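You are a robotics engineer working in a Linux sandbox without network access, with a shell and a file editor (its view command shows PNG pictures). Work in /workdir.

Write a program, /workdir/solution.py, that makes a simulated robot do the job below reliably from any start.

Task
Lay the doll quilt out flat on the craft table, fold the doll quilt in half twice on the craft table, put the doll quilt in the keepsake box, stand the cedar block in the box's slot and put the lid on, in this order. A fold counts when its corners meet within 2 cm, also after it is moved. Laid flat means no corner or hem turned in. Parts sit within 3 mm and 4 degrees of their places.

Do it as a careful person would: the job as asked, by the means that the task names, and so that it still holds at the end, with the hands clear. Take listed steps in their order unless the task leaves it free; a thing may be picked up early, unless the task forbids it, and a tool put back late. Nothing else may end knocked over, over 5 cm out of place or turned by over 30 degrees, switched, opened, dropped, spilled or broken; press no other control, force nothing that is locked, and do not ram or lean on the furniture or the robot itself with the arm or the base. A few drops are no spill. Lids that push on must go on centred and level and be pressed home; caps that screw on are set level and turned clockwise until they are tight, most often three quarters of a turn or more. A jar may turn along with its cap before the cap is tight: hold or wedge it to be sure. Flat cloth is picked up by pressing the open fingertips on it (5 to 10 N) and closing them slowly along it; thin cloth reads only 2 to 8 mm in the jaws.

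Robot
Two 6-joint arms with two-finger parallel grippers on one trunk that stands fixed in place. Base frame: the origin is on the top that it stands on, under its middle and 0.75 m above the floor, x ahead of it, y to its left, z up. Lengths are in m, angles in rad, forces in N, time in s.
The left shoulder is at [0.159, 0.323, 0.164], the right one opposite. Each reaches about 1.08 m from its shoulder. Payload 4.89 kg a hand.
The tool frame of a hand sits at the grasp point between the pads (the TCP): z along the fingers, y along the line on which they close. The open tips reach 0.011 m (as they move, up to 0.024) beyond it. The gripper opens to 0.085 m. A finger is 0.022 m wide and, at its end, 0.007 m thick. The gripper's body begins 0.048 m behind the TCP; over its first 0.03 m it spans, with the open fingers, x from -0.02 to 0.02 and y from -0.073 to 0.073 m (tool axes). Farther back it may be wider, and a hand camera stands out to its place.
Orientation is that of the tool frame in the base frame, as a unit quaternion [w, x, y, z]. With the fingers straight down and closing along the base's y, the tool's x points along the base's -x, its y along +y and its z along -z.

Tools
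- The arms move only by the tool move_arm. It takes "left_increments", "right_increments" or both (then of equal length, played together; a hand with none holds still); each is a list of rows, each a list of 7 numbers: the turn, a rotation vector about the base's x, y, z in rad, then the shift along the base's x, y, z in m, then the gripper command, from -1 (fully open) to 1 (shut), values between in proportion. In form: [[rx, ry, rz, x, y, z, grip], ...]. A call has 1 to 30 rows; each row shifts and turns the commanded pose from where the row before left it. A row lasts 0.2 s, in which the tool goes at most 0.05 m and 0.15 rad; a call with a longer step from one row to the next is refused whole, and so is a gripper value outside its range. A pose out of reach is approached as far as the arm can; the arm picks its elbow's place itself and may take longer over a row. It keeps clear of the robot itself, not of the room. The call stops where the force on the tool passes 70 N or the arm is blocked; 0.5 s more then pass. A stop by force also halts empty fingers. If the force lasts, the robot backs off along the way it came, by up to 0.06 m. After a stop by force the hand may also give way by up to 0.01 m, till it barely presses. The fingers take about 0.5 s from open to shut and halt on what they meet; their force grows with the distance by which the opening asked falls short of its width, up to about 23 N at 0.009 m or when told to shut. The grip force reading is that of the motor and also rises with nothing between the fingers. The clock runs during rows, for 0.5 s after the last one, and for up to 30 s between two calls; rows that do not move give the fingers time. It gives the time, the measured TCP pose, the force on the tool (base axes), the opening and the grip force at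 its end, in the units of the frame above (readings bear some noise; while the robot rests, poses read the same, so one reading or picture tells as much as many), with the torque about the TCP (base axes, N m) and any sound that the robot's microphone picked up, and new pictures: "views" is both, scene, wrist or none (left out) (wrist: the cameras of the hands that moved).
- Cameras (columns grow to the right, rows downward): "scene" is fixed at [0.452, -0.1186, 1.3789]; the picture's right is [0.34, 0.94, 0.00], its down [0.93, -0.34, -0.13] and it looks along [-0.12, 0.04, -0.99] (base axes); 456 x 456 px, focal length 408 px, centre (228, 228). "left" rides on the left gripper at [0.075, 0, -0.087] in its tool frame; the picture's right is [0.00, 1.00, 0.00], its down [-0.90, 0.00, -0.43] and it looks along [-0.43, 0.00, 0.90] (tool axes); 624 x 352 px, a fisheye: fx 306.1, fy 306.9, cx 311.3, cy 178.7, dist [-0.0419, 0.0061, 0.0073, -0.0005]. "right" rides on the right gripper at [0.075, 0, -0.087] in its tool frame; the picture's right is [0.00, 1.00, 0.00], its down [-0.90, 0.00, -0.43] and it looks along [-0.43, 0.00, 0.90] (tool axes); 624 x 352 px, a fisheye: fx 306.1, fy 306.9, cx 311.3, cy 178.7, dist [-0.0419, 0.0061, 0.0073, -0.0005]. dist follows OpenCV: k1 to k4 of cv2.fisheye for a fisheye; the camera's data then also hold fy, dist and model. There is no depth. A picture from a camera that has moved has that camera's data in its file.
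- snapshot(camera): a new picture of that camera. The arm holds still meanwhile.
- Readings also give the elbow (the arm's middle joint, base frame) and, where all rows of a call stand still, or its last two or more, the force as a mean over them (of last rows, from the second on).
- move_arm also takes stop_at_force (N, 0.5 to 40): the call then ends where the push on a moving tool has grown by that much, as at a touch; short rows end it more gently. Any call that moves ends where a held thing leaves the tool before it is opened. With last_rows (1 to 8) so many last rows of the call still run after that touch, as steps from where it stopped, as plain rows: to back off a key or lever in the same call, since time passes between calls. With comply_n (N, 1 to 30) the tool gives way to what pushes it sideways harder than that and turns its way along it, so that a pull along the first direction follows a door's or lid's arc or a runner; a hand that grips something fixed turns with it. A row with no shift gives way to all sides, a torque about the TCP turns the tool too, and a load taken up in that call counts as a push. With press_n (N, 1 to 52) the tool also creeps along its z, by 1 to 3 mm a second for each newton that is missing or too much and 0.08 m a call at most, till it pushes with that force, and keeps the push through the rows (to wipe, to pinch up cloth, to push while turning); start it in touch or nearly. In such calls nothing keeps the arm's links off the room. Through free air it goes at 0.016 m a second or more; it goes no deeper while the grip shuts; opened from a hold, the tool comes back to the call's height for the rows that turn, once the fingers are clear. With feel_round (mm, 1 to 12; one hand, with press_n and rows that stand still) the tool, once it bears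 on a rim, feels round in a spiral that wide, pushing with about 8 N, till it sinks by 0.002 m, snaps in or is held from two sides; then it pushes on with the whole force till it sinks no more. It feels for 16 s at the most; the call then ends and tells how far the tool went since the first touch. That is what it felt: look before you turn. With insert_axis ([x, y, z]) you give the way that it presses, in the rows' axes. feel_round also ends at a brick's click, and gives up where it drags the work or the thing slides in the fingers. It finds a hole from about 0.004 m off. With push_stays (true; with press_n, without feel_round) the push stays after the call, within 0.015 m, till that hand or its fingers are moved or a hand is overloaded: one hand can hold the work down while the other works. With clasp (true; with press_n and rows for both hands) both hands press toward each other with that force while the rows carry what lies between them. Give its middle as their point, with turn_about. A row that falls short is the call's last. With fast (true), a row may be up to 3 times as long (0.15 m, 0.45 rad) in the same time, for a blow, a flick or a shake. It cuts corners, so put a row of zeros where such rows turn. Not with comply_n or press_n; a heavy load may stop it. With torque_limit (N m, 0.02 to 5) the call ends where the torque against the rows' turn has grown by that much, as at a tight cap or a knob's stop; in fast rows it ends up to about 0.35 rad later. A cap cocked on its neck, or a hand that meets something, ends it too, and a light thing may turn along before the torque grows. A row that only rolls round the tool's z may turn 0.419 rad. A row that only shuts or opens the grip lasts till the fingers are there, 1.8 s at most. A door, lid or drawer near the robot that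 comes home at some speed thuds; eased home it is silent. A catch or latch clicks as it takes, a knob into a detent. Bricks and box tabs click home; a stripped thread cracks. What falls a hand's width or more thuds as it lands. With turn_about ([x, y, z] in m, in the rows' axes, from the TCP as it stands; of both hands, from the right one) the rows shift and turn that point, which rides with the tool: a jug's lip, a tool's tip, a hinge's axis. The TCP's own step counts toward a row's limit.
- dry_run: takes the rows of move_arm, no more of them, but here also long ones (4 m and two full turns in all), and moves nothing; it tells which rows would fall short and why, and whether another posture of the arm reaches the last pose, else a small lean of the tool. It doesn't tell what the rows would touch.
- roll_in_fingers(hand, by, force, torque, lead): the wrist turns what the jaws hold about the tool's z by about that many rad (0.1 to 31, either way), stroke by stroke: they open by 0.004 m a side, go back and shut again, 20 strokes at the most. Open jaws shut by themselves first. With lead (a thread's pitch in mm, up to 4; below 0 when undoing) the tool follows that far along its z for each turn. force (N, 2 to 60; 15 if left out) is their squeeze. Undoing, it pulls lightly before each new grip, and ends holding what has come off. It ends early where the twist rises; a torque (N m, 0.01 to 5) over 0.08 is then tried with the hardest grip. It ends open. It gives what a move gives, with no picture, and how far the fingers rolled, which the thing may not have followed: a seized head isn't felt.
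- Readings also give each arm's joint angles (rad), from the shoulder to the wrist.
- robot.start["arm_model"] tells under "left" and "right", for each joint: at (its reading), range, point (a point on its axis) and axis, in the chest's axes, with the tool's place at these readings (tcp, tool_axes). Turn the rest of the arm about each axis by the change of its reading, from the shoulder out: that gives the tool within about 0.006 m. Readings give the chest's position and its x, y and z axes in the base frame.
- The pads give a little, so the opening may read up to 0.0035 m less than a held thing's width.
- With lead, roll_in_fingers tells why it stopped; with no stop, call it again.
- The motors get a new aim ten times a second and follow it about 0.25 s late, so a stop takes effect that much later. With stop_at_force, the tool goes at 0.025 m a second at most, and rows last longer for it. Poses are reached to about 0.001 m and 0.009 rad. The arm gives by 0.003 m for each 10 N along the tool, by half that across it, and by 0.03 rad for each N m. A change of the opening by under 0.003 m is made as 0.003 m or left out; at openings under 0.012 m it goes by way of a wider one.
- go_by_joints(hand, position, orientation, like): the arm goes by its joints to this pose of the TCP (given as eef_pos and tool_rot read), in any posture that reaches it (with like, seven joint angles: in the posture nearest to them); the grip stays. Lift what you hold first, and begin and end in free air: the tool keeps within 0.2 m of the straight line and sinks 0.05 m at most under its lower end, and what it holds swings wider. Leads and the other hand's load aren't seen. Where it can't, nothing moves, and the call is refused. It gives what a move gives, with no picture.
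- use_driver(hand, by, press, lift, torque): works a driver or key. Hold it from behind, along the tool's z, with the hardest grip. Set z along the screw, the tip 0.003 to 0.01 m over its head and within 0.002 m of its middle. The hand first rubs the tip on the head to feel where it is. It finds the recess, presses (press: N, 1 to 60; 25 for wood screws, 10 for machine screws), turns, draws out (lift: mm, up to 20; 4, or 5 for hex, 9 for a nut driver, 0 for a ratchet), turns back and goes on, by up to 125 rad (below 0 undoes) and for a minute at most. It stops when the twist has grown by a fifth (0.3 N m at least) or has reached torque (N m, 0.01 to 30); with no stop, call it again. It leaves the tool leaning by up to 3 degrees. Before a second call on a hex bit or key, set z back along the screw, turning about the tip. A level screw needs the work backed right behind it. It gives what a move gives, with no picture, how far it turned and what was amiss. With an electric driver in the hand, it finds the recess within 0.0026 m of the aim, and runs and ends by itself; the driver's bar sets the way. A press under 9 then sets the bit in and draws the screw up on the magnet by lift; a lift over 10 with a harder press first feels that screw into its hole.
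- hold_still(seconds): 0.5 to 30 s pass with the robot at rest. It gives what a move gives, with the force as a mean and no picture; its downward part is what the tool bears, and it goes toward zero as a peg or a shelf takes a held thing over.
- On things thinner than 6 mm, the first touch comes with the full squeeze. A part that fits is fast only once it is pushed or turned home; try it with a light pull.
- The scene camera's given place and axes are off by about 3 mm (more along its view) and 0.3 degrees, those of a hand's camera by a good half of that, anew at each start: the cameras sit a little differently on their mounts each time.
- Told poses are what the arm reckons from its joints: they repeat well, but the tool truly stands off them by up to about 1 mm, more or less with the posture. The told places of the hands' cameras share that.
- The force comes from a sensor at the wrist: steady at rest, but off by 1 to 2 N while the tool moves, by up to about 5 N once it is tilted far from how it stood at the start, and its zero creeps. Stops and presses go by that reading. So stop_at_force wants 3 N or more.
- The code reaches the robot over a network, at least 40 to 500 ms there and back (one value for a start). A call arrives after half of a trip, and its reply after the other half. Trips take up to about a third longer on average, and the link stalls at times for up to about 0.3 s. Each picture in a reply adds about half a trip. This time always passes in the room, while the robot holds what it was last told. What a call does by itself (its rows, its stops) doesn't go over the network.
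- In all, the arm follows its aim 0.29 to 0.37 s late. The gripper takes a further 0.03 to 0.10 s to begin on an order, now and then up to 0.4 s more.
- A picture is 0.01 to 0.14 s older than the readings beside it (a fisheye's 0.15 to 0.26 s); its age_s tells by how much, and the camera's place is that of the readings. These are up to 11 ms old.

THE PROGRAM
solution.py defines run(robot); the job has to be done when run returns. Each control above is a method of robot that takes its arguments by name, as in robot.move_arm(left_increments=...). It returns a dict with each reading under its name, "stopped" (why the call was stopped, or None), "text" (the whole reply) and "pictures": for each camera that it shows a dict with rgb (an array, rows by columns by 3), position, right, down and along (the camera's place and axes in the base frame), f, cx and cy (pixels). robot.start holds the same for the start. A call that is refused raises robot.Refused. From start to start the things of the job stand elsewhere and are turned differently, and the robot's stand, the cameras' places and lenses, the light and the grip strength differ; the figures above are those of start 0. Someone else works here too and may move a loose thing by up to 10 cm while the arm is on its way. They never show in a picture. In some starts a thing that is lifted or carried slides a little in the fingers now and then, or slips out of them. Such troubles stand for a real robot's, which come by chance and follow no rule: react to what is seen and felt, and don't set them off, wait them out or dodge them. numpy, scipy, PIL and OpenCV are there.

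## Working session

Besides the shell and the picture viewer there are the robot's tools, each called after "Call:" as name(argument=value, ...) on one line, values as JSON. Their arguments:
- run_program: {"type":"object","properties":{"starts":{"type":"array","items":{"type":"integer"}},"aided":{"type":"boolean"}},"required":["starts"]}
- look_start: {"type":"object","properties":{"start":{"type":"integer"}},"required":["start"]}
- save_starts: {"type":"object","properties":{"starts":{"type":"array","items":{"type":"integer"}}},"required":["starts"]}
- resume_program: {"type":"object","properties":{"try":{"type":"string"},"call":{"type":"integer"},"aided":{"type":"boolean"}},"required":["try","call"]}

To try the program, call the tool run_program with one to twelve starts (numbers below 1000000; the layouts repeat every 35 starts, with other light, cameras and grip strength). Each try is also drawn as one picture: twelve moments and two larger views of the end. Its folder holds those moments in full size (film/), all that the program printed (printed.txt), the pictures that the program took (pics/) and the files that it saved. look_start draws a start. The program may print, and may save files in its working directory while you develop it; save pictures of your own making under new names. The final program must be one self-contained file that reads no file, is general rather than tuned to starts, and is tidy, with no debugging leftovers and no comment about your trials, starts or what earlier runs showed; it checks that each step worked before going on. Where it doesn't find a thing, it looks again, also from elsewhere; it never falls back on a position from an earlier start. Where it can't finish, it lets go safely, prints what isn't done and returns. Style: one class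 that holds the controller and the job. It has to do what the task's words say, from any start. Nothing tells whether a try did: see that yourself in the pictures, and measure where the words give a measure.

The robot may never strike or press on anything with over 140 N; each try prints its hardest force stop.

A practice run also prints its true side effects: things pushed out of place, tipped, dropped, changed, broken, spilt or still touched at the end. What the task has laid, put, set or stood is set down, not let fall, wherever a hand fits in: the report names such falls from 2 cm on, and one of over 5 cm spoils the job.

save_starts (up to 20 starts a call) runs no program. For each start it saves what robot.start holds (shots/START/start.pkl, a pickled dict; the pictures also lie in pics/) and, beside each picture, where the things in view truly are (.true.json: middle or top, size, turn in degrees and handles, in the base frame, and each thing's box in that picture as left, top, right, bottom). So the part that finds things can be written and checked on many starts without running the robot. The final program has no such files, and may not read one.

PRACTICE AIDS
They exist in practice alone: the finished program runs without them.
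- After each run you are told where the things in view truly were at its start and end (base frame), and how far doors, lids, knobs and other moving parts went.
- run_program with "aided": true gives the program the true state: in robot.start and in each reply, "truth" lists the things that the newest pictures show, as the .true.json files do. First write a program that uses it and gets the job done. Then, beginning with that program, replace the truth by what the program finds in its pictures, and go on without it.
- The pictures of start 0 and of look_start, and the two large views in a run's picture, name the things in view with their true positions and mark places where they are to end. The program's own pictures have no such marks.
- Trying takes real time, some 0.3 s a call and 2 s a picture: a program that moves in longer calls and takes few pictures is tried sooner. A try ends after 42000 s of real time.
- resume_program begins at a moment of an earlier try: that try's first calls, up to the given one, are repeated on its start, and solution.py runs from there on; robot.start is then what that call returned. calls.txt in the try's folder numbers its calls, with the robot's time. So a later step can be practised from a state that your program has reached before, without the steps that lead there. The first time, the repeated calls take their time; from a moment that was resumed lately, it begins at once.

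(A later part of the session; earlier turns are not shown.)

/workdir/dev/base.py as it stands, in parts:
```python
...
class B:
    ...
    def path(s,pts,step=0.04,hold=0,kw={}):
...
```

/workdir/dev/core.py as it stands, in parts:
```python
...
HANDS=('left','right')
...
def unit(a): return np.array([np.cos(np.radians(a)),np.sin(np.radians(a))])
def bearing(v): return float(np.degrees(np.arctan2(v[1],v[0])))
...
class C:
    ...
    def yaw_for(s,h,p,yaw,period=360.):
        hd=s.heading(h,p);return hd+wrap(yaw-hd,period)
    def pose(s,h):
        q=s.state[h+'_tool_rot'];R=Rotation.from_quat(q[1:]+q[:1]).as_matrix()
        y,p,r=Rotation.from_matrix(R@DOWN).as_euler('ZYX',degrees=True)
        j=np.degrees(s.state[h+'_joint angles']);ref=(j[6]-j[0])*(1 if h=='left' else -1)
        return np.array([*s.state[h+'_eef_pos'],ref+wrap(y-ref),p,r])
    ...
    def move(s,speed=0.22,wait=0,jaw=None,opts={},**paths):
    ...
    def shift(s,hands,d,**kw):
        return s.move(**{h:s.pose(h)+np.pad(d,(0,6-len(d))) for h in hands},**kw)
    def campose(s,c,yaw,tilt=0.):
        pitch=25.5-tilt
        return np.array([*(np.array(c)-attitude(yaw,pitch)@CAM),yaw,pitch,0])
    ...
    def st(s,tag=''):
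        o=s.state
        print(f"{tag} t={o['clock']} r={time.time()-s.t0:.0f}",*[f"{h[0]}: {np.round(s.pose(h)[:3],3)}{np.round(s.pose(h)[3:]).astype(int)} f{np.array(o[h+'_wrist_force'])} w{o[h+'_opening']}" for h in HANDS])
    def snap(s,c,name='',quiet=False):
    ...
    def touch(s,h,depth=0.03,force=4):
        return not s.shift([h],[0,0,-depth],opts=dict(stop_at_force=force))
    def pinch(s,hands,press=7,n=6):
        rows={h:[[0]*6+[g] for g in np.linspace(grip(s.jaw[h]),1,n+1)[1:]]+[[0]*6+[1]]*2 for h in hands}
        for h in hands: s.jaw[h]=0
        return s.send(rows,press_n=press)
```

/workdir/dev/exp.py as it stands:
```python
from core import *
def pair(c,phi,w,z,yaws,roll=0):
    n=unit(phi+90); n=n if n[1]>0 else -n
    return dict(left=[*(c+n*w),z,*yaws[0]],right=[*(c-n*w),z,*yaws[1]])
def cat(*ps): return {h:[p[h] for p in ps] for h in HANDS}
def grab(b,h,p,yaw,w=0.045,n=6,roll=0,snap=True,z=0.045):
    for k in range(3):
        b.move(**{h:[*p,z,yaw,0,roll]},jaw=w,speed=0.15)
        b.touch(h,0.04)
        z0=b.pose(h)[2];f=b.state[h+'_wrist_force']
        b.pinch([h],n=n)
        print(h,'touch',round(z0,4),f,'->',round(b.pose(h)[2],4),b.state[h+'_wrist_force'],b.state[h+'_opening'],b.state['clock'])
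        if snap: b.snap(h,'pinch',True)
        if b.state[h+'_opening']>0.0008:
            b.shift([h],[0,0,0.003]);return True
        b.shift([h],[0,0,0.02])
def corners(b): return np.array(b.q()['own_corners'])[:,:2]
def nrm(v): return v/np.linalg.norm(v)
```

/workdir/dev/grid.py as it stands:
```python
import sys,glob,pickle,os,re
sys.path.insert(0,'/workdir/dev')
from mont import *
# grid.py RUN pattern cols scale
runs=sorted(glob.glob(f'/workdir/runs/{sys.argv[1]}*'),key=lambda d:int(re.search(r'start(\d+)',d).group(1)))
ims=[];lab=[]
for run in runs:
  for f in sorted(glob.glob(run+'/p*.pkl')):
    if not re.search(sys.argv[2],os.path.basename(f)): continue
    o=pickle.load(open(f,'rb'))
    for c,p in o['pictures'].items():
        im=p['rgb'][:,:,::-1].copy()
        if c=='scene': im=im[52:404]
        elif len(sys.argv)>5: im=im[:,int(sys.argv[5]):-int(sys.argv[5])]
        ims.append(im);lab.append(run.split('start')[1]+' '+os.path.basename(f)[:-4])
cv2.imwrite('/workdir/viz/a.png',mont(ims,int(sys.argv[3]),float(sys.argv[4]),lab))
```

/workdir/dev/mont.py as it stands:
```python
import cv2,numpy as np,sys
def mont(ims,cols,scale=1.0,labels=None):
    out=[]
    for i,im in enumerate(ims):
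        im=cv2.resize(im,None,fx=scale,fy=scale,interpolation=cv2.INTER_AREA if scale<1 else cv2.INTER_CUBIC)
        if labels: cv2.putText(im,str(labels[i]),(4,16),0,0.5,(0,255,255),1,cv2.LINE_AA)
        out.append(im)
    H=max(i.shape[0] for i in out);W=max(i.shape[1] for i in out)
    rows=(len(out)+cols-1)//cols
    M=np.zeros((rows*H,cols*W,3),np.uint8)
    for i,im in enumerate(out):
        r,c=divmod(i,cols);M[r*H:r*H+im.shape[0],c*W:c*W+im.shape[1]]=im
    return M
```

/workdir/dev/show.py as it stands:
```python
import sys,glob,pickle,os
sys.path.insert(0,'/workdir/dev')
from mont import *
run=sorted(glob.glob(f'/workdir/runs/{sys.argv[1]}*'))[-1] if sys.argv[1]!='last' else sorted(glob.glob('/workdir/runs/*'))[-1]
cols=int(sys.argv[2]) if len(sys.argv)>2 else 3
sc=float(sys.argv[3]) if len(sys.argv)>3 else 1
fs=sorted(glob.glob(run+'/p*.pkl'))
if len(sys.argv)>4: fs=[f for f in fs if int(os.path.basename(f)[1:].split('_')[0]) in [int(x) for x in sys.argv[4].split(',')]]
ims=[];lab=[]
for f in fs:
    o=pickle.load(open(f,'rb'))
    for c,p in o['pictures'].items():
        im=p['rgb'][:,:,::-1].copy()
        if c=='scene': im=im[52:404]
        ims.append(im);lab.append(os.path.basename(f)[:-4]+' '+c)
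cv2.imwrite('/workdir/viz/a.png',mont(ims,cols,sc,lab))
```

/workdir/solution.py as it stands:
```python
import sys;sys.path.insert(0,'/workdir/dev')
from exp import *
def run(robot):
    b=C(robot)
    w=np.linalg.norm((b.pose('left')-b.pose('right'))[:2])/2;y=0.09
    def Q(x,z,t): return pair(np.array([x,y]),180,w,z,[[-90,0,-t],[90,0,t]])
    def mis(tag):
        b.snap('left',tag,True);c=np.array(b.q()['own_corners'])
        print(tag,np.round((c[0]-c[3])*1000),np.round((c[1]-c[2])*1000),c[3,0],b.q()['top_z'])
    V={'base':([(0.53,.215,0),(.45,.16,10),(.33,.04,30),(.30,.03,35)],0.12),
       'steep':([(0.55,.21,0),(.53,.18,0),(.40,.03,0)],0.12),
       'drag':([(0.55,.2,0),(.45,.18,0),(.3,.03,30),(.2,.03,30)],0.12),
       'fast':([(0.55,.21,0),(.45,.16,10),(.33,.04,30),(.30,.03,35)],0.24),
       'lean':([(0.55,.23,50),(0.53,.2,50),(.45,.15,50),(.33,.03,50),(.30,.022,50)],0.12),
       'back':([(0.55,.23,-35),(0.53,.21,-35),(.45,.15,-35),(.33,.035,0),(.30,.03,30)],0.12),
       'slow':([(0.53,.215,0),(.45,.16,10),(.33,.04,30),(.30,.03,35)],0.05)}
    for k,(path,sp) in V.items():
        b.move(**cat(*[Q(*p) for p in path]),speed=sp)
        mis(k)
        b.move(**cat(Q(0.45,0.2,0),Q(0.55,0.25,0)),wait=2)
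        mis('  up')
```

Call:
resume_program(try="019_start31", call=87, aided=true)

```text
start 31: the program ran to its end; ended at 221 s after 29 calls; force stops 0; side effects: doll quilt is still touched; picture: runs/020_start31/film.png
truly, at the start (base frame, m): doll quilt middle [0.408, 0.044, 0.021], its own corners [[0.422, 0.023, 0.001], [0.496, 0.139, 0.018], [0.42, 0.165, 0.001], [0.329, -0.071, 0.002]], 26% lying open; craft table top [0.29, 0.1, 0.0], turned 90.0 degrees; keepsake box top [0.452, -0.285, 0.006], turned -174.0 degrees; keepsake box middle [0.454, -0.303, 0.032], turned -174.0 degrees; cedar block middle [0.608, 0.41, 0.03], turned 37.0 degrees; keepsake box lid middle [0.354, 0.48, 0.022], turned -83.0 degrees; cedar block board middle [0.624, 0.384, 0.004], turned 94.0 degrees
truly, at the end (base frame, m): doll quilt middle [0.552, 0.086, 0.142], its own corners [[0.561, -0.103, 0.056], [0.561, 0.27, 0.056], [0.559, 0.271, 0.054], [0.553, -0.102, 0.054]], 6% lying open; craft table top [0.29, 0.1, 0.0], turned 90.0 degrees; keepsake box top [0.452, -0.285, 0.006], turned -174.0 degrees; keepsake box middle [0.454, -0.303, 0.032], turned -174.0 degrees; cedar block middle [0.608, 0.41, 0.03], turned 37.0 degrees; keepsake box lid middle [0.354, 0.48, 0.022], turned -83.0 degrees; cedar block board middle [0.624, 0.384, 0.004], turned 94.0 degrees
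base [19.  5.  0.] [12. -5.  2.] 0.426 0.026
  up [ 6.  1. -2.] [ 7. -5. -2.] 0.544 0.243
steep [-1. -1.  2.] [-3. -4.  1.] 0.532 0.033
  up [ 4.  2. -1.] [ 1. -5. -3.] 0.547 0.243
drag [13.  0.  0.] [12. -5.  0.] 0.327 0.026
  up [ 6.  0. -2.] [ 1. -4. -5.] 0.551 0.243
fast [13. -2.  1.] [18. -5.  0.] 0.427 0.025
  up [12.  0. -3.] [ 3. -3. -5.] 0.55 0.243
lean [33.  1.  0.] [32. -3.  0.] 0.417 0.024
  up [10. -1. -2.] [ 5. -4. -4.] 0.546 0.238
back [8. 2. 3.] [ 5. -2.  1.] 0.449 0.026
  up [12. -2.  3.] [ 2. -1.  1.] 0.559 0.243
slow [5. 0. 2.] [ 4. -1.  1.] 0.449 0.026
  up [10. -2.  2.] [ 2. -1.  1.] 0.559 0.242
```

```bash
cd /workdir && python dev/grid.py 020 '_[a-z]' 3 0.7
```

```text
(no output)
```

View /workdir/viz/a.png

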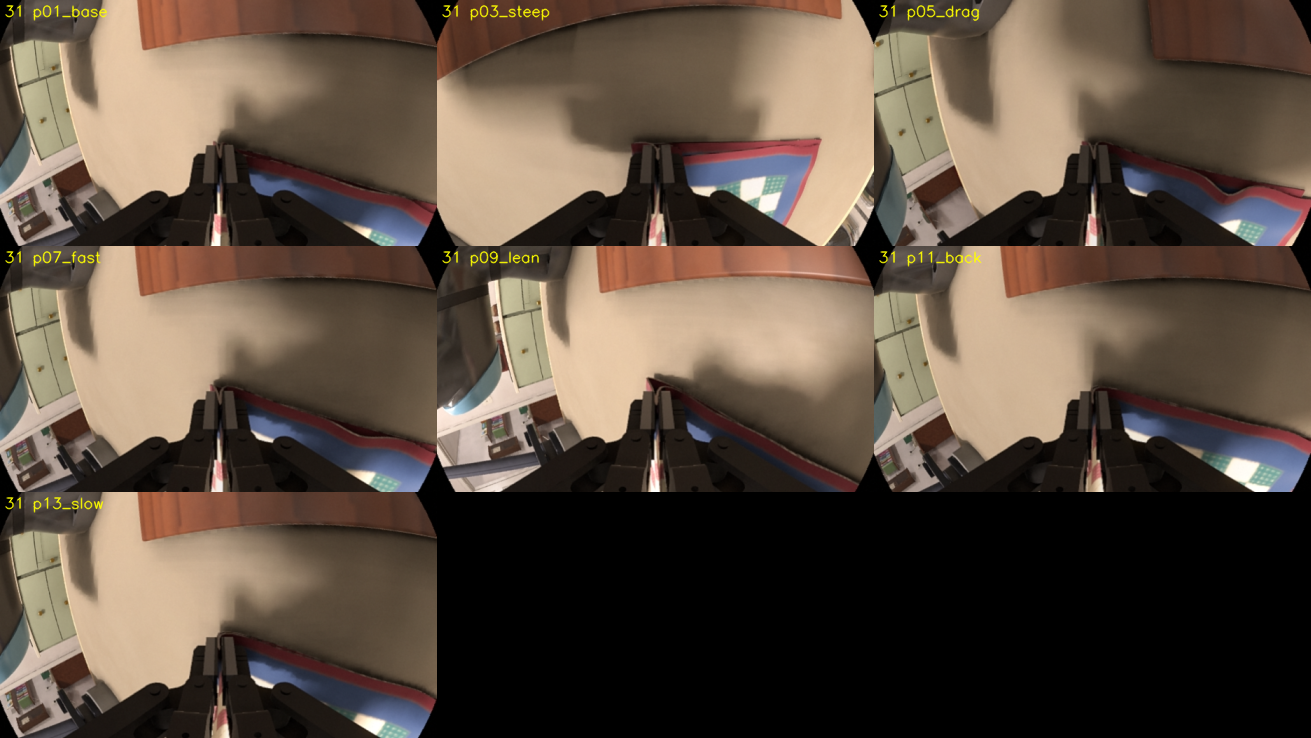

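```bash
cd /workdir && python - <<'EOF'
s=open('solution.py').read()
s=s.replace("[[-90,0,-t],[90,0,t]]","[[-90,0,t],[90,0,-t]]")
a=s.index("    V={");e=s.index("    for k,")
s=s[:a]+"""    V={'base':([(0.53,.215,0),(.45,.16,10),(.33,.04,30),(.30,.03,35)],0.12),
       'steep':([(0.55,.21,0),(.53,.18,10),(.38,.028,35)],0.12),
       'fast':([(0.55,.21,0),(.45,.16,10),(.33,.04,30),(.30,.03,35)],0.24),
       'lean':([(0.55,.23,20),(0.53,.2,20),(.45,.15,40),(.33,.035,50),(.30,.03,50)],0.12),
       'vert':([(0.53,.215,0),(.45,.16,0),(.33,.04,0),(.30,.03,0)],0.12),
       'slow':([(0.53,.215,0),(.45,.16,10),(.33,.04,30),(.30,.03,35)],0.05)}
"""+s[e:]
open('solution.py','w').write(s)
EOF
```

```text
(no output)
```

Call:
resume_program(try="019_start31", call=87, aided=true)

```text
start 31: the program ran to its end; ended at 206 s after 25 calls; force stops 0; side effects: doll quilt is still touched; picture: runs/021_start31/film.png
truly, at the start (base frame, m): doll quilt middle [0.408, 0.044, 0.021], its own corners [[0.422, 0.023, 0.001], [0.496, 0.139, 0.018], [0.42, 0.165, 0.001], [0.329, -0.071, 0.002]], 26% lying open; craft table top [0.29, 0.1, 0.0], turned 90.0 degrees; keepsake box top [0.452, -0.285, 0.006], turned -174.0 degrees; keepsake box middle [0.454, -0.303, 0.032], turned -174.0 degrees; cedar block middle [0.608, 0.41, 0.03], turned 37.0 degrees; keepsake box lid middle [0.354, 0.48, 0.022], turned -83.0 degrees; cedar block board middle [0.624, 0.384, 0.004], turned 94.0 degrees
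truly, at the end (base frame, m): doll quilt middle [0.552, 0.086, 0.143], its own corners [[0.553, -0.103, 0.055], [0.569, 0.268, 0.058], [0.569, 0.27, 0.056], [0.55, -0.104, 0.054]], 8% lying open; craft table top [0.29, 0.1, 0.0], turned 90.0 degrees; keepsake box top [0.452, -0.285, 0.006], turned -174.0 degrees; keepsake box middle [0.454, -0.303, 0.032], turned -174.0 degrees; cedar block middle [0.608, 0.41, 0.03], turned 37.0 degrees; keepsake box lid middle [0.354, 0.48, 0.022], turned -83.0 degrees; cedar block board middle [0.624, 0.384, 0.004], turned 94.0 degrees
   ! left hand out of reach, approached as far as the arm can: row 14 (row 14: the arm would meet the robot's body; short by 0.021 m and 0.035 rad)
base [12.  5.  1.] [ 1. -4.  1.] 0.501 0.065
  up [4. 4. 1.] [-1. -5.  1.] 0.558 0.243
   ! left hand out of reach, approached as far as the arm can: row 12 (row 12: the arm would meet the robot's body; short by 0.01 m and 0.017 rad)
steep [14.  5.  0.] [ 0. -5.  2.] 0.54 0.046
  up [4. 2. 1.] [ 0. -3.  1.] 0.56 0.243
   ! left hand out of reach, approached as far as the arm can: row 8 (row 8: the arm would meet the robot's body; short by 0.042 m and 0.087 rad)
fast [3. 0. 2.] [ 1. -3.  2.] 0.505 0.065
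  up [3. 1. 1.] [ 0. -2.  1.] 0.569 0.243
   ! left hand out of reach, approached as far as the arm can: row 11 (row 11: the arm would meet the robot's body; short by 0.004 m and 0.0 rad)
lean [2. 0. 2.] [ 0. -2.  1.] 0.533 0.115
  up [3. 1. 1.] [ 0. -3.  1.] 0.57 0.243
vert [1. 0. 2.] [ 0. -4.  2.] 0.468 0.023
  up [3. 0. 1.] [ 1. -2.  1.] 0.569 0.243
   ! left hand out of reach, approached as far as the arm can: row 28 (row 28: the arm would meet the robot's body; short by 0.005 m and 0.017 rad)
   ! left hand out of reach, approached as far as the arm can: row 1 (row 1: the arm would meet the robot's body; short by 0.01 m and 0.017 rad)
slow [5. 1. 2.] [ 2. -3.  1.] 0.507 0.064
  up [3. 0. 1.] [ 0. -2.  1.] 0.571 0.243
```

```bash
cd /workdir && python dev/grid.py 021 '_[a-z]' 3 0.7; head -95 runs/021*/calls.txt | tail -9
```

```text
87 160.7 s move_arm
88 164.3 s move_arm
89 164.5 s snapshot
90 167.5 s move_arm
91 167.7 s snapshot
92 171.1 s move_arm
93 171.3 s snapshot
94 174.2 s move_arm
95 174.4 s snapshot
```

View /workdir/viz/a.png

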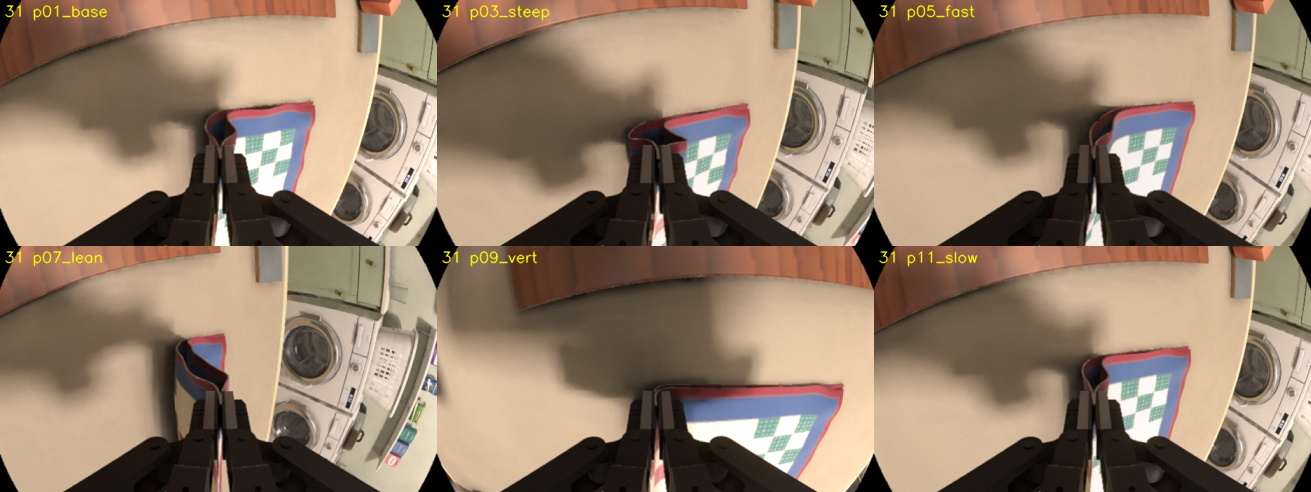

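```bash
cd /workdir
cat > solution.py <<'EOF'
import sys;sys.path.insert(0,'/workdir/dev')
from exp import *
def run(robot):
    b=C(robot)
    w=np.linalg.norm((b.pose('left')-b.pose('right'))[:2])/2;y=0.09
    def Q(x,z,t=0): return pair(np.array([x,y]),180,w,z,[[-90,0,t],[90,0,-t]])
    b.move(**cat(Q(0.6,0.25),Q(0.58,.215),Q(.50,.16),Q(.38,.04),Q(.35,.03)),speed=0.12)
    b.shift(HANDS,[0,0,0],jaw=0.02,wait=2);b.snap('left','open')
    b.shift(HANDS,[-0.03,0,0.015],speed=0.08);b.snap('left','swept')
    b.shift(HANDS,[0,0,0.1])
    b.move(left=b.campose([0.47,y,0.42],0),right=[0.35,-0.35,0.3,45],jaw=0.085)
    b.snap('left','fold1');b.st()
    c=corners(b);m=c.mean(0);u=nrm(c[1]+c[2]-c[0]-c[3]);v=np.array([u[1],-u[0]]);a=bearing(v)
    pl=m-v*0.025;pr=m-v*0.16
    b.move(left=[*pl,0.1,b.yaw_for('left',pl,a+180)],jaw=0.045)
    yl=b.pose('left')[3]
    grab(b,'left',pl,yl)
    b.move(right=[*pr,0.1,a],jaw=0.045)
    grab(b,'right',pr,a)
    b.shift(HANDS,[0,0,0.03])
    b.move(left=b.pose('left')+[*(v*0.02),0,0,0,0],opts=dict(stop_at_force=3));b.st()
    b.shift(HANDS,[0,0,0.19],speed=0.12);b.st();b.snap('left','hang');b.snap('right','hang')
    L,R=b.pose('left'),b.pose('right')
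    def P(d,z): return dict(left=[*(L[:2]+u*d),z,*L[3:]],right=[*(R[:2]+u*d),z,*R[3:]])
    b.move(**cat(P(0.13,0.25),P(0.11,.215),P(.03,.16),P(-.09,.04),P(-.12,.032)),speed=0.12);b.st()
    b.snap('left','down')
    b.shift(HANDS,[0,0,0],jaw=0.025,wait=2)
    b.shift(HANDS,[*(-u*0.03),0.02],speed=0.08)
    b.shift(HANDS,[0,0,0.1])
    b.move(right=[0.35,-0.35,0.3,45],jaw=0.085)
    b.move(left=b.campose([0.47,y,0.35],0),jaw=0.085)
    b.snap('left','fold2');b.st()
EOF
```

```text
(no output)
```

Call:
resume_program(try="019_start31", call=87, aided=true)

```text
start 31: the program ran to its end; ended at 233 s after 43 calls; force stops 0; side effects: none; picture: runs/022_start31/film.png
truly, at the start (base frame, m): doll quilt middle [0.408, 0.044, 0.021], its own corners [[0.422, 0.023, 0.001], [0.496, 0.139, 0.018], [0.42, 0.165, 0.001], [0.329, -0.071, 0.002]], 26% lying open; craft table top [0.29, 0.1, 0.0], turned 90.0 degrees; keepsake box top [0.452, -0.285, 0.006], turned -174.0 degrees; keepsake box middle [0.454, -0.303, 0.032], turned -174.0 degrees; cedar block middle [0.608, 0.41, 0.03], turned 37.0 degrees; keepsake box lid middle [0.354, 0.48, 0.022], turned -83.0 degrees; cedar block board middle [0.624, 0.384, 0.004], turned 94.0 degrees
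truly, at the end (base frame, m): doll quilt middle [0.492, 0.106, 0.017], its own corners [[0.6, 0.135, 0.001], [0.532, 0.151, 0.002], [0.536, 0.252, 0.004], [0.533, -0.09, 0.001]], 30% lying open; craft table top [0.29, 0.1, 0.0], turned 90.0 degrees; keepsake box top [0.452, -0.285, 0.006], turned -174.0 degrees; keepsake box middle [0.454, -0.303, 0.032], turned -174.0 degrees; cedar block middle [0.608, 0.41, 0.03], turned 37.0 degrees; keepsake box lid middle [0.354, 0.48, 0.022], turned -83.0 degrees; cedar block board middle [0.624, 0.384, 0.004], turned 94.0 degrees
  -0.349  0.301][45  0  0] f[-1.2  0.2 -0.6] w0.0848
left touch 0.0246 [-1.1, 0.4, 2.0] -> 0.0266 [0.5, 0.1, 7.4] 0.0024 187.2
   ! right hand out of reach, approached as far as the arm can: row 11 (row 11: the arm would meet the other arm; short by 0.028 m and 0.052 rad)
   ! right hand out of reach, approached as far as the arm can: row 1 (row 1: the arm would meet the other arm; short by 0.024 m and 0.017 rad)
right touch 0.0721 [-0.8, -0.6, -0.4] -> 0.0603 [-0.4, 0.3, 0.1] 0.0 197.6
   ! right hand out of reach, approached as far as the arm can: row 1 (row 1: the arm would meet the other arm; short by 0.022 m and 0.017 rad)
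   ! right hand out of reach, approached as far as the arm can: row 1 (row 1: the arm would meet the other arm; short by 0.02 m and 0.0 rad)
right touch 0.0603 [-0.3, 0.6, -0.4] -> 0.051 [-1.1, 0.3, -0.8] 0.0 204.9
   ! right hand out of reach, approached as far as the arm can: row 1 (row 1: the arm would meet the other arm; short by 0.019 m and 0.017 rad)
   ! right hand out of reach, approached as far as the arm can: row 1 (row 1: the arm would meet the other arm; short by 0.02 m and 0.0 rad)
   ! right hand out of reach, approached as far as the arm can: row 7 (row 7: the arm would meet the robot's body; short by 0.0 m and 0.0 rad)
right touch 0.0509 [-0.8, -0.5, -0.4] -> 0.0455 [-1.0, -0.1, 0.0] 0.0 211.3
 t=215.3 r=180 l: [0.513 0.085 0.056][-180    0    0] f[-1.   0.3 -0.5] w0.0024 r: [0.357 0.057 0.096][3 0 0] f[-0.2 -0.2 -0.6] w0.0
 t=217.7 r=190 l: [0.512 0.085 0.246][-180    0    0] f[-0.6  0.5 -0.8] w0.0024 r: [0.356 0.057 0.286][3 0 0] f[ 0.2 -0.5 -0.5] w0.0
8 hang left [[0.578, 0.125, 0.096], [0.54, 0.094, 0.058], [0.535, 0.252, 0.004], [0.538, -0.084, 0.001]] 0.25 0.24 {}
9 hang right [[0.598, 0.111, 0.097], [0.54, 0.095, 0.058], [0.535, 0.252, 0.004], [0.538, -0.084, 0.001]] 0.25 0.24 {}
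   ! right hand out of reach, approached as far as the arm can: row 2 (row 2: the arm would meet the other arm; short by 0.004 m and 0.0 rad)
 t=219.5 r=198 l: [0.512 0.128 0.248][-180    0    0] f[0.  0.3 0.1] w0.0024 r: [0.357 0.096 0.274][3 0 0] f[-0.7 -0.8 -0.6] w0.0
10 down left [[0.608, 0.15, 0.102], [0.54, 0.149, 0.061], [0.536, 0.252, 0.004], [0.538, -0.084, 0.007]] 0.22 0.242 {}
11 fold2 left [[0.6, 0.135, 0.001], [0.532, 0.151, 0.002], [0.536, 0.252, 0.004], [0.533, -0.09, 0.001]] 0.3 0.066 {}
 t=233.0 r=212 l: [0.5  0.09 0.24][ 0 25  0] f[ 0.7 -0.6 -1.2] w0.0853 r: [ 0.35  -0.349  0.3  ][45  0  0] f[-0.2 -0.2 -0.4] w0.0853
```

```bash
cd /workdir && python dev/show.py last 3 0.7; sed -n '88,200p' runs/022*/calls.txt | grep snap | tr '\n' ';'
```

```text
90 167.3 s snapshot;92 169.1 s snapshot;95 174.4 s snapshot;100 187.4 s snapshot;106 197.8 s snapshot;111 205.1 s snapshot;116 211.5 s snapshot;121 217.9 s snapshot;122 218.2 s snapshot;124 219.7 s snapshot;130 233.2 s snapshot;
```

View /workdir/viz/a.png

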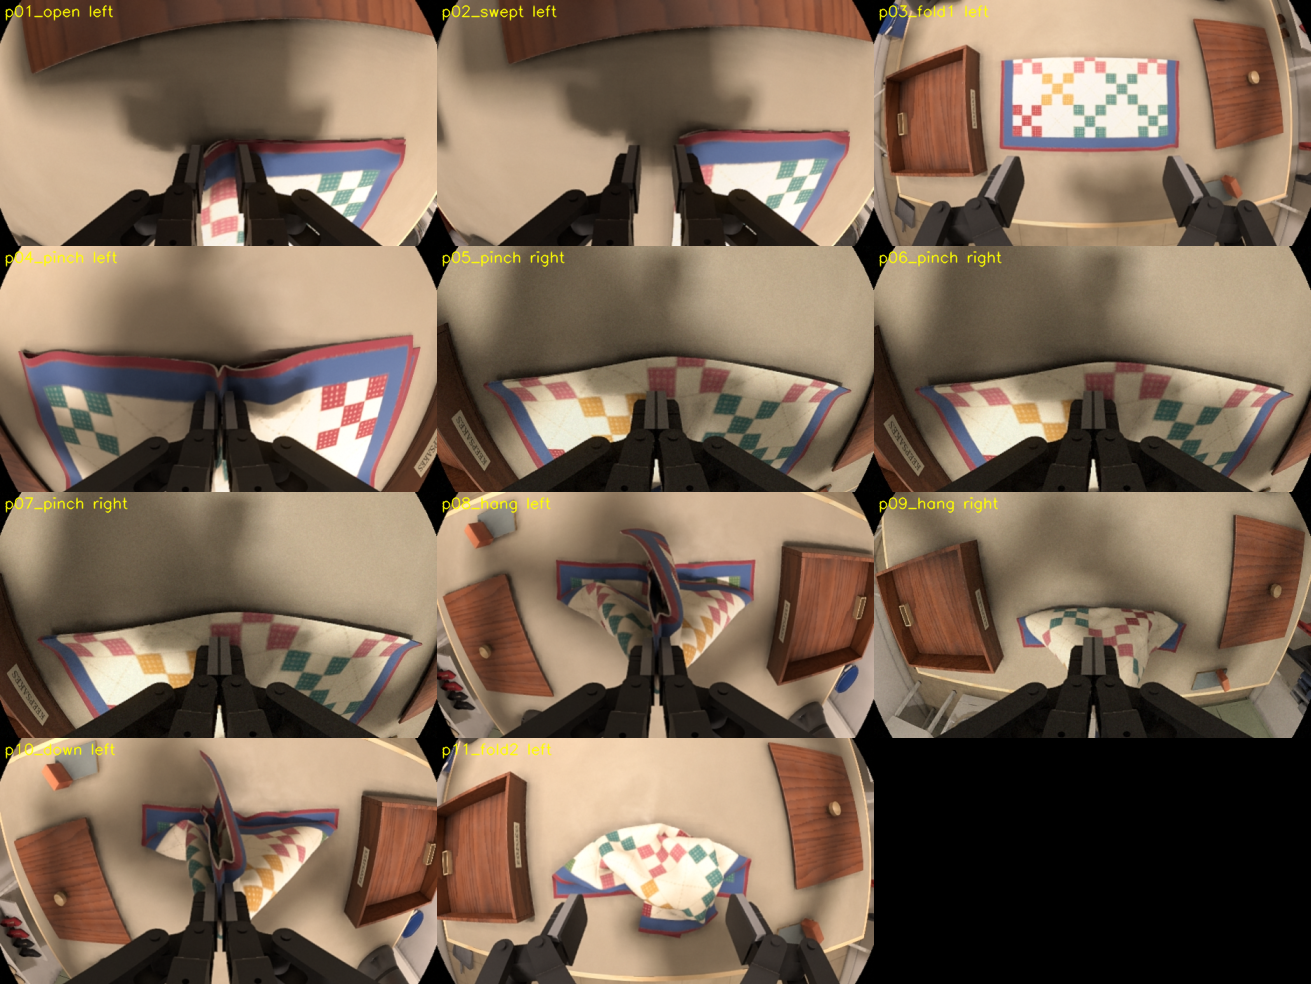

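```bash
cd /workdir
python - <<'EOF'
import pickle,glob,cv2
for f in sorted(glob.glob('runs/022_start31/p0[1-5]*.pkl')):
    o=pickle.load(open(f,'rb'));q=[x for x in o['truth'] if x['name']=='doll quilt'][0];print(f[-16:],q['own_corners'],q['top_z'])
o=pickle.load(open('runs/022_start31/p04_pinch.pkl','rb'))
cv2.imwrite('viz/a.png',cv2.resize(o['pictures']['left']['rgb'][110:300,:,::-1],None,fx=2,fy=2,interpolation=cv2.INTER_CUBIC))
EOF
```

```text
t31/p01_open.pkl [[0.52, -0.1, 0.003], [0.517, 0.268, 0.004], [0.516, 0.273, 0.003], [0.518, -0.104, 0.001]] 0.02
31/p02_swept.pkl [[0.52, -0.1, 0.003], [0.517, 0.268, 0.004], [0.516, 0.273, 0.003], [0.518, -0.104, 0.001]] 0.013
31/p03_fold1.pkl [[0.52, -0.1, 0.003], [0.517, 0.268, 0.004], [0.516, 0.273, 0.003], [0.518, -0.104, 0.001]] 0.013
31/p04_pinch.pkl [[0.547, -0.067, 0.001], [0.533, 0.245, 0.004], [0.532, 0.251, 0.003], [0.538, -0.084, 0.001]] 0.022
31/p05_pinch.pkl [[0.547, -0.068, 0.001], [0.533, 0.245, 0.004], [0.532, 0.251, 0.003], [0.538, -0.084, 0.001]] 0.022
```

View /workdir/viz/a.png

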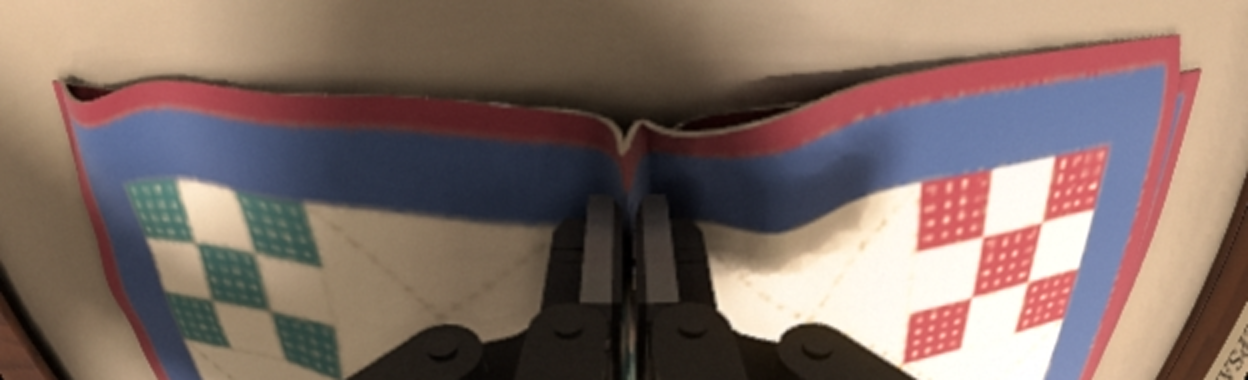

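```bash
cd /workdir && cat >> dev/exp.py <<'EOF'
def variant():
    f='/workdir/dev/counter';n=int(open(f).read());open(f,'w').write(str(n+1));return n
def grab2(b,h,p,yaw,w=0.045,n=6,press=7,pitch=0):
    b.move(**{h:[*p,0.045,yaw,pitch,0]},jaw=w,speed=0.15)
    b.touch(h,0.04);z0=b.pose(h)[2]
    b.pinch([h],n=n,press=press)
    print(h,'touch',round(z0,4),'->',round(b.pose(h)[2],4),b.state[h+'_wrist_force'],b.state[h+'_opening'],b.state['clock'])
EOF
echo 0 > dev/counter
cat > solution.py <<'EOF'
import sys;sys.path.insert(0,'/workdir/dev')
from exp import *
def run(robot):
    b=C(robot);b.snap('left','s',True)
    inset,w,press=[(0.09,0.07,7),(0.025,0.07,7),(0.025,0.045,16),(0.09,0.085,12)][variant()];print(inset,w,press)
    c=corners(b);m=c.mean(0);u=nrm(c[1]+c[2]-c[0]-c[3]);v=np.array([u[1],-u[0]]);a=bearing(v)
    pl=m-v*inset;yl=b.yaw_for('left',pl,a+180)
    b.move(left=[*pl,0.1,yl],right=b.campose([0.45,-0.3,0.2],-90,60),jaw=w)
    grab2(b,'left',pl,yl,w,10,press);b.snap('left','pinch')
    b.shift(['left'],[0,0,0.05],speed=0.1);b.snap('left','lift');b.st()
    b.shift(['left'],[0,0,0.2],speed=0.12);b.snap('left','hang',True);b.snap('right','hang')
EOF
```

```text
(no output)
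```

Call:
resume_program(try="022_start31", call=94, aided=true)

```text
start 31: the program ran to its end; ended at 193 s after 11 calls; force stops 0; side effects: doll quilt is still touched; picture: runs/023_start31/film.png
truly, at the start (base frame, m): doll quilt middle [0.408, 0.044, 0.021], its own corners [[0.422, 0.023, 0.001], [0.496, 0.139, 0.018], [0.42, 0.165, 0.001], [0.329, -0.071, 0.002]], 26% lying open; craft table top [0.29, 0.1, 0.0], turned 90.0 degrees; keepsake box top [0.452, -0.285, 0.006], turned -174.0 degrees; keepsake box middle [0.454, -0.303, 0.032], turned -174.0 degrees; cedar block middle [0.608, 0.41, 0.03], turned 37.0 degrees; keepsake box lid middle [0.354, 0.48, 0.022], turned -83.0 degrees; cedar block board middle [0.624, 0.384, 0.004], turned 94.0 degrees
truly, at the end (base frame, m): doll quilt middle [0.429, 0.083, 0.173], its own corners [[0.514, 0.088, 0.116], [0.49, 0.113, 0.084], [0.49, 0.1, 0.069], [0.488, 0.07, 0.064]], 9% lying open; keepsake box top [0.452, -0.285, 0.006], turned -174.0 degrees; keepsake box middle [0.454, -0.303, 0.032], turned -174.0 degrees; cedar block middle [0.608, 0.41, 0.03], turned 37.0 degrees; keepsake box lid middle [0.354, 0.48, 0.022], turned -83.0 degrees; cedar block board middle [0.624, 0.384, 0.004], turned 94.0 degrees
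0.09 0.07 7
left touch 0.0181 -> 0.026 [0.8, 0.4, 8.2] 0.0143 187.4
2 pinch left [[0.516, -0.077, 0.003], [0.515, 0.247, 0.005], [0.514, 0.251, 0.003], [0.514, -0.081, 0.001]] 0.46 0.028 {}
3 lift left [[0.521, -0.048, 0.002], [0.512, 0.225, 0.003], [0.512, 0.233, 0.002], [0.513, -0.068, 0.001]] 0.38 0.086 {}
 t=189.2 r=42 l: [0.428 0.083 0.074][-179    0    0] f[-0.4  0.4  0.1] w0.0035 r: [ 0.45  -0.412  0.17 ][-90 -35   0] f[-0.1 -0.9 -0.2] w0.0699
5 hang right [[0.517, 0.084, 0.117], [0.491, 0.114, 0.085], [0.49, 0.102, 0.07], [0.487, 0.073, 0.064]] 0.1 0.275 {}
```

Call:
resume_program(try="022_start31", call=94, aided=true)

```text
start 31: the program ran to its end; ended at 193 s after 11 calls; force stops 0; side effects: doll quilt is still touched; picture: runs/024_start31/film.png
truly, at the start (base frame, m): doll quilt middle [0.408, 0.044, 0.021], its own corners [[0.422, 0.023, 0.001], [0.496, 0.139, 0.018], [0.42, 0.165, 0.001], [0.329, -0.071, 0.002]], 26% lying open; craft table top [0.29, 0.1, 0.0], turned 90.0 degrees; keepsake box top [0.452, -0.285, 0.006], turned -174.0 degrees; keepsake box middle [0.454, -0.303, 0.032], turned -174.0 degrees; cedar block middle [0.608, 0.41, 0.03], turned 37.0 degrees; keepsake box lid middle [0.354, 0.48, 0.022], turned -83.0 degrees; cedar block board middle [0.624, 0.384, 0.004], turned 94.0 degrees
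truly, at the end (base frame, m): doll quilt middle [0.475, 0.086, 0.101], its own corners [[0.522, 0.107, 0.101], [0.512, 0.113, 0.085], [0.535, 0.245, 0.004], [0.527, -0.076, 0.001]], 21% lying open; keepsake box top [0.452, -0.285, 0.006], turned -174.0 degrees; keepsake box middle [0.454, -0.303, 0.032], turned -174.0 degrees; cedar block middle [0.608, 0.41, 0.03], turned 37.0 degrees; keepsake box lid middle [0.354, 0.48, 0.022], turned -83.0 degrees; cedar block board middle [0.624, 0.384, 0.004], turned 94.0 degrees
0.025 0.07 7
left touch 0.0188 -> 0.0266 [0.4, 0.3, 6.9] 0.0143 187.4
2 pinch left [[0.54, -0.068, 0.003], [0.536, 0.241, 0.004], [0.536, 0.245, 0.003], [0.536, -0.075, 0.001]] 0.47 0.021 {}
3 lift left [[0.555, -0.047, 0.001], [0.539, 0.234, 0.003], [0.536, 0.245, 0.002], [0.536, -0.076, 0.001]] 0.46 0.068 {}
 t=189.2 r=45 l: [0.492 0.084 0.074][-180    0    0] f[-0.1  0.8 -0.1] w0.0143 r: [ 0.45  -0.412  0.17 ][-90 -35   0] f[ 0.1 -1.  -0.2] w0.0699
5 hang right [[0.521, 0.109, 0.101], [0.511, 0.116, 0.085], [0.535, 0.245, 0.004], [0.527, -0.076, 0.001]] 0.2 0.268 {}
```

Call:
resume_program(try="022_start31", call=94, aided=true)

```text
start 31: the program ran to its end; ended at 197 s after 11 calls; force stops 0; side effects: doll quilt is still touched; picture: runs/025_start31/film.png
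truly, at the start (base frame, m): doll quilt middle [0.408, 0.044, 0.021], its own corners [[0.422, 0.023, 0.001], [0.496, 0.139, 0.018], [0.42, 0.165, 0.001], [0.329, -0.071, 0.002]], 26% lying open; craft table top [0.29, 0.1, 0.0], turned 90.0 degrees; keepsake box top [0.452, -0.285, 0.006], turned -174.0 degrees; keepsake box middle [0.454, -0.303, 0.032], turned -174.0 degrees; cedar block middle [0.608, 0.41, 0.03], turned 37.0 degrees; keepsake box lid middle [0.354, 0.48, 0.022], turned -83.0 degrees; cedar block board middle [0.624, 0.384, 0.004], turned 94.0 degrees
truly, at the end (base frame, m): doll quilt middle [0.467, 0.089, 0.152], its own corners [[0.559, 0.123, 0.119], [0.502, 0.11, 0.084], [0.523, 0.101, 0.076], [0.556, 0.11, 0.093]], 11% lying open; keepsake box top [0.452, -0.285, 0.006], turned -174.0 degrees; keepsake box middle [0.454, -0.303, 0.032], turned -174.0 degrees; cedar block middle [0.608, 0.41, 0.03], turned 37.0 degrees; keepsake box lid middle [0.354, 0.48, 0.022], turned -83.0 degrees; cedar block board middle [0.624, 0.384, 0.004], turned 94.0 degrees
0.025 0.045 16
left touch 0.0245 -> 0.0262 [-0.3, 0.1, 16.4] 0.0057 192.2
2 pinch left [[0.543, -0.076, 0.003], [0.533, 0.245, 0.004], [0.532, 0.249, 0.003], [0.541, -0.08, 0.001]] 0.47 0.026 {}
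3 lift left [[0.566, -0.038, 0.001], [0.541, 0.231, 0.003], [0.541, 0.235, 0.002], [0.55, -0.068, 0.001]] 0.45 0.066 {}
 t=193.9 r=83 l: [0.493 0.085 0.07 ][-180    0    0] f[-0.8  0.6  0.3] w0.0032 r: [ 0.45  -0.412  0.171][-90 -35   0] f[-0.1 -1.1 -0.3] w0.0448
5 hang right [[0.559, 0.12, 0.118], [0.505, 0.106, 0.084], [0.525, 0.096, 0.076], [0.556, 0.106, 0.093]] 0.11 0.266 {}
```

Call:
resume_program(try="022_start31", call=94, aided=true)

```text
start 31: the program ran to its end; ended at 194 s after 11 calls; force stops 0; side effects: doll quilt is still touched; picture: runs/026_start31/film.png
truly, at the start (base frame, m): doll quilt middle [0.408, 0.044, 0.021], its own corners [[0.422, 0.023, 0.001], [0.496, 0.139, 0.018], [0.42, 0.165, 0.001], [0.329, -0.071, 0.002]], 26% lying open; craft table top [0.29, 0.1, 0.0], turned 90.0 degrees; keepsake box top [0.452, -0.285, 0.006], turned -174.0 degrees; keepsake box middle [0.454, -0.303, 0.032], turned -174.0 degrees; cedar block middle [0.608, 0.41, 0.03], turned 37.0 degrees; keepsake box lid middle [0.354, 0.48, 0.022], turned -83.0 degrees; cedar block board middle [0.624, 0.384, 0.004], turned 94.0 degrees
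truly, at the end (base frame, m): doll quilt middle [0.421, 0.086, 0.181], its own corners [[0.491, 0.081, 0.085], [0.466, 0.131, 0.096], [0.475, 0.121, 0.091], [0.462, 0.077, 0.062]], 9% lying open; keepsake box top [0.452, -0.285, 0.006], turned -174.0 degrees; keepsake box middle [0.454, -0.303, 0.032], turned -174.0 degrees; cedar block middle [0.608, 0.41, 0.03], turned 37.0 degrees; keepsake box lid middle [0.354, 0.48, 0.022], turned -83.0 degrees; cedar block board middle [0.624, 0.384, 0.004], turned 94.0 degrees
0.09 0.085 12
left touch 0.0127 -> 0.0261 [-0.8, 2.7, 11.8] 0.0143 188.4
2 pinch left [[0.519, -0.068, 0.003], [0.512, 0.239, 0.004], [0.511, 0.243, 0.003], [0.517, -0.072, 0.001]] 0.43 0.041 {}
3 lift left [[0.512, -0.055, 0.003], [0.514, 0.214, 0.004], [0.513, 0.219, 0.003], [0.51, -0.059, 0.001]] 0.37 0.098 {}
 t=190.2 r=38 l: [0.428 0.084 0.072][-179    0    0] f[-0.5  0.5 -0.7] w0.0041 r: [ 0.45  -0.412  0.17 ][-90 -35   0] f[-0.1 -0.9 -0.4] w0.0848
5 hang right [[0.492, 0.079, 0.085], [0.47, 0.13, 0.096], [0.479, 0.119, 0.091], [0.462, 0.078, 0.062]] 0.09 0.282 {}
```

```bash
cd /workdir && sed -i "s/key=lambda d:int(re.search(r'start(\\\\d+)',d).group(1)))/key=lambda d:(d.split('\/')[-1][:3],int(re.search(r'start(\\\\d+)',d).group(1))))/" dev/grid.py && python dev/grid.py '02[3-6]' 'p0[2-5]' 4 0.55
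```

```text
(no output)
```

View /workdir/viz/a.png

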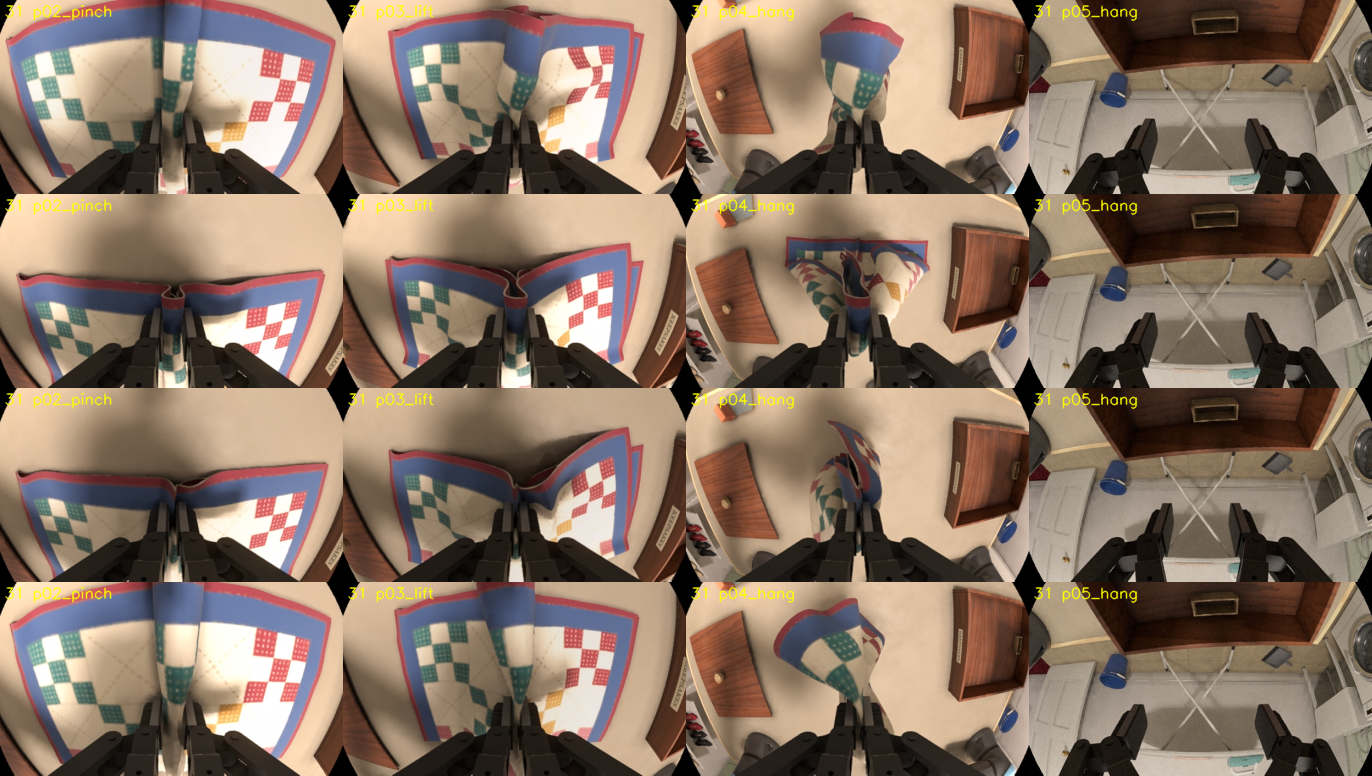

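```bash
cd /workdir
cat > solution.py <<'EOF'
import sys;sys.path.insert(0,'/workdir/dev')
from exp import *
def P(c,a,w,z,t=0):
    # a = bearing from right hand to left hand
    return dict(left=[*(np.array(c)+unit(a)*w),z,a-180,-t,0],right=[*(np.array(c)-unit(a)*w),z,a,-t,0])
def lay(b,end,a,sgn,w,t=0,z0=0.):
    u=unit(a+90*sgn);e=np.array(end)
    return b.move(**cat(*[P(e-u*d,a,w,z+z0,t) for d,z in [(.25,.25),(.23,.215),(.15,.16),(.03,.04),(0,.031)]]),speed=0.12)
def run(robot):
    b=C(robot)
    w=np.linalg.norm((b.pose('left')-b.pose('right'))[:2])/2
    b.move(**cat(*[P([0.55-0.13*k/6,0.09+0.05*k/6],90+15*k,w,0.27) for k in range(7)]));b.st()
    lay(b,[0.42,-0.01],180,1,w)
    b.shift(HANDS,[0,0,0],jaw=0.02,wait=2)
    b.shift(HANDS,[0,-0.03,0.015],speed=0.08)
    b.shift(HANDS,[0,0,0.1])
    b.move(right=[0.4,-0.35,0.3,90],jaw=0.085)
    b.move(left=b.campose([0.47,0.06,0.42],0),jaw=0.085)
    b.snap('left','fold1');b.st()
    c=corners(b);m=c.mean(0);u=nrm(c[1]+c[2]-c[0]-c[3]);v=np.array([u[1],-u[0]]);a=bearing(v)
    pl=m-v*0.02;pr=m-v*0.162
    b.move(left=[*pl,0.1,a-180],right=[*pr,0.1,a],jaw=0.045)
    grab2(b,'left',pl,a-180,0.045,6,14);b.snap('left','pinch')
    b.shift(['left'],[0,0,0.004])
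    grab2(b,'right',pr,a,0.045,6,14);b.snap('right','pinch')
    b.shift(HANDS,[0,0,0.03]);b.st()
    b.move(left=b.pose('left')+[*(v*0.02),0,0,0,0],opts=dict(stop_at_force=3));b.st()
    b.shift(HANDS,[0,0,0.19],speed=0.12);b.st();b.snap('left','hang');b.snap('right','hang')
    w=np.linalg.norm((b.pose('left')-b.pose('right'))[:2])/2
    lay(b,[0.35,0.06],90,1,w,z0=0.002);b.st()
    b.snap('left','down')
    b.shift(HANDS,[0,0,0],jaw=0.025,wait=2);b.snap('left','open')
    b.shift(HANDS,[0,0,0.06],speed=0.08)
    b.snap('left','up');b.snap('right','up')
EOF
```

```text
(no output)
```

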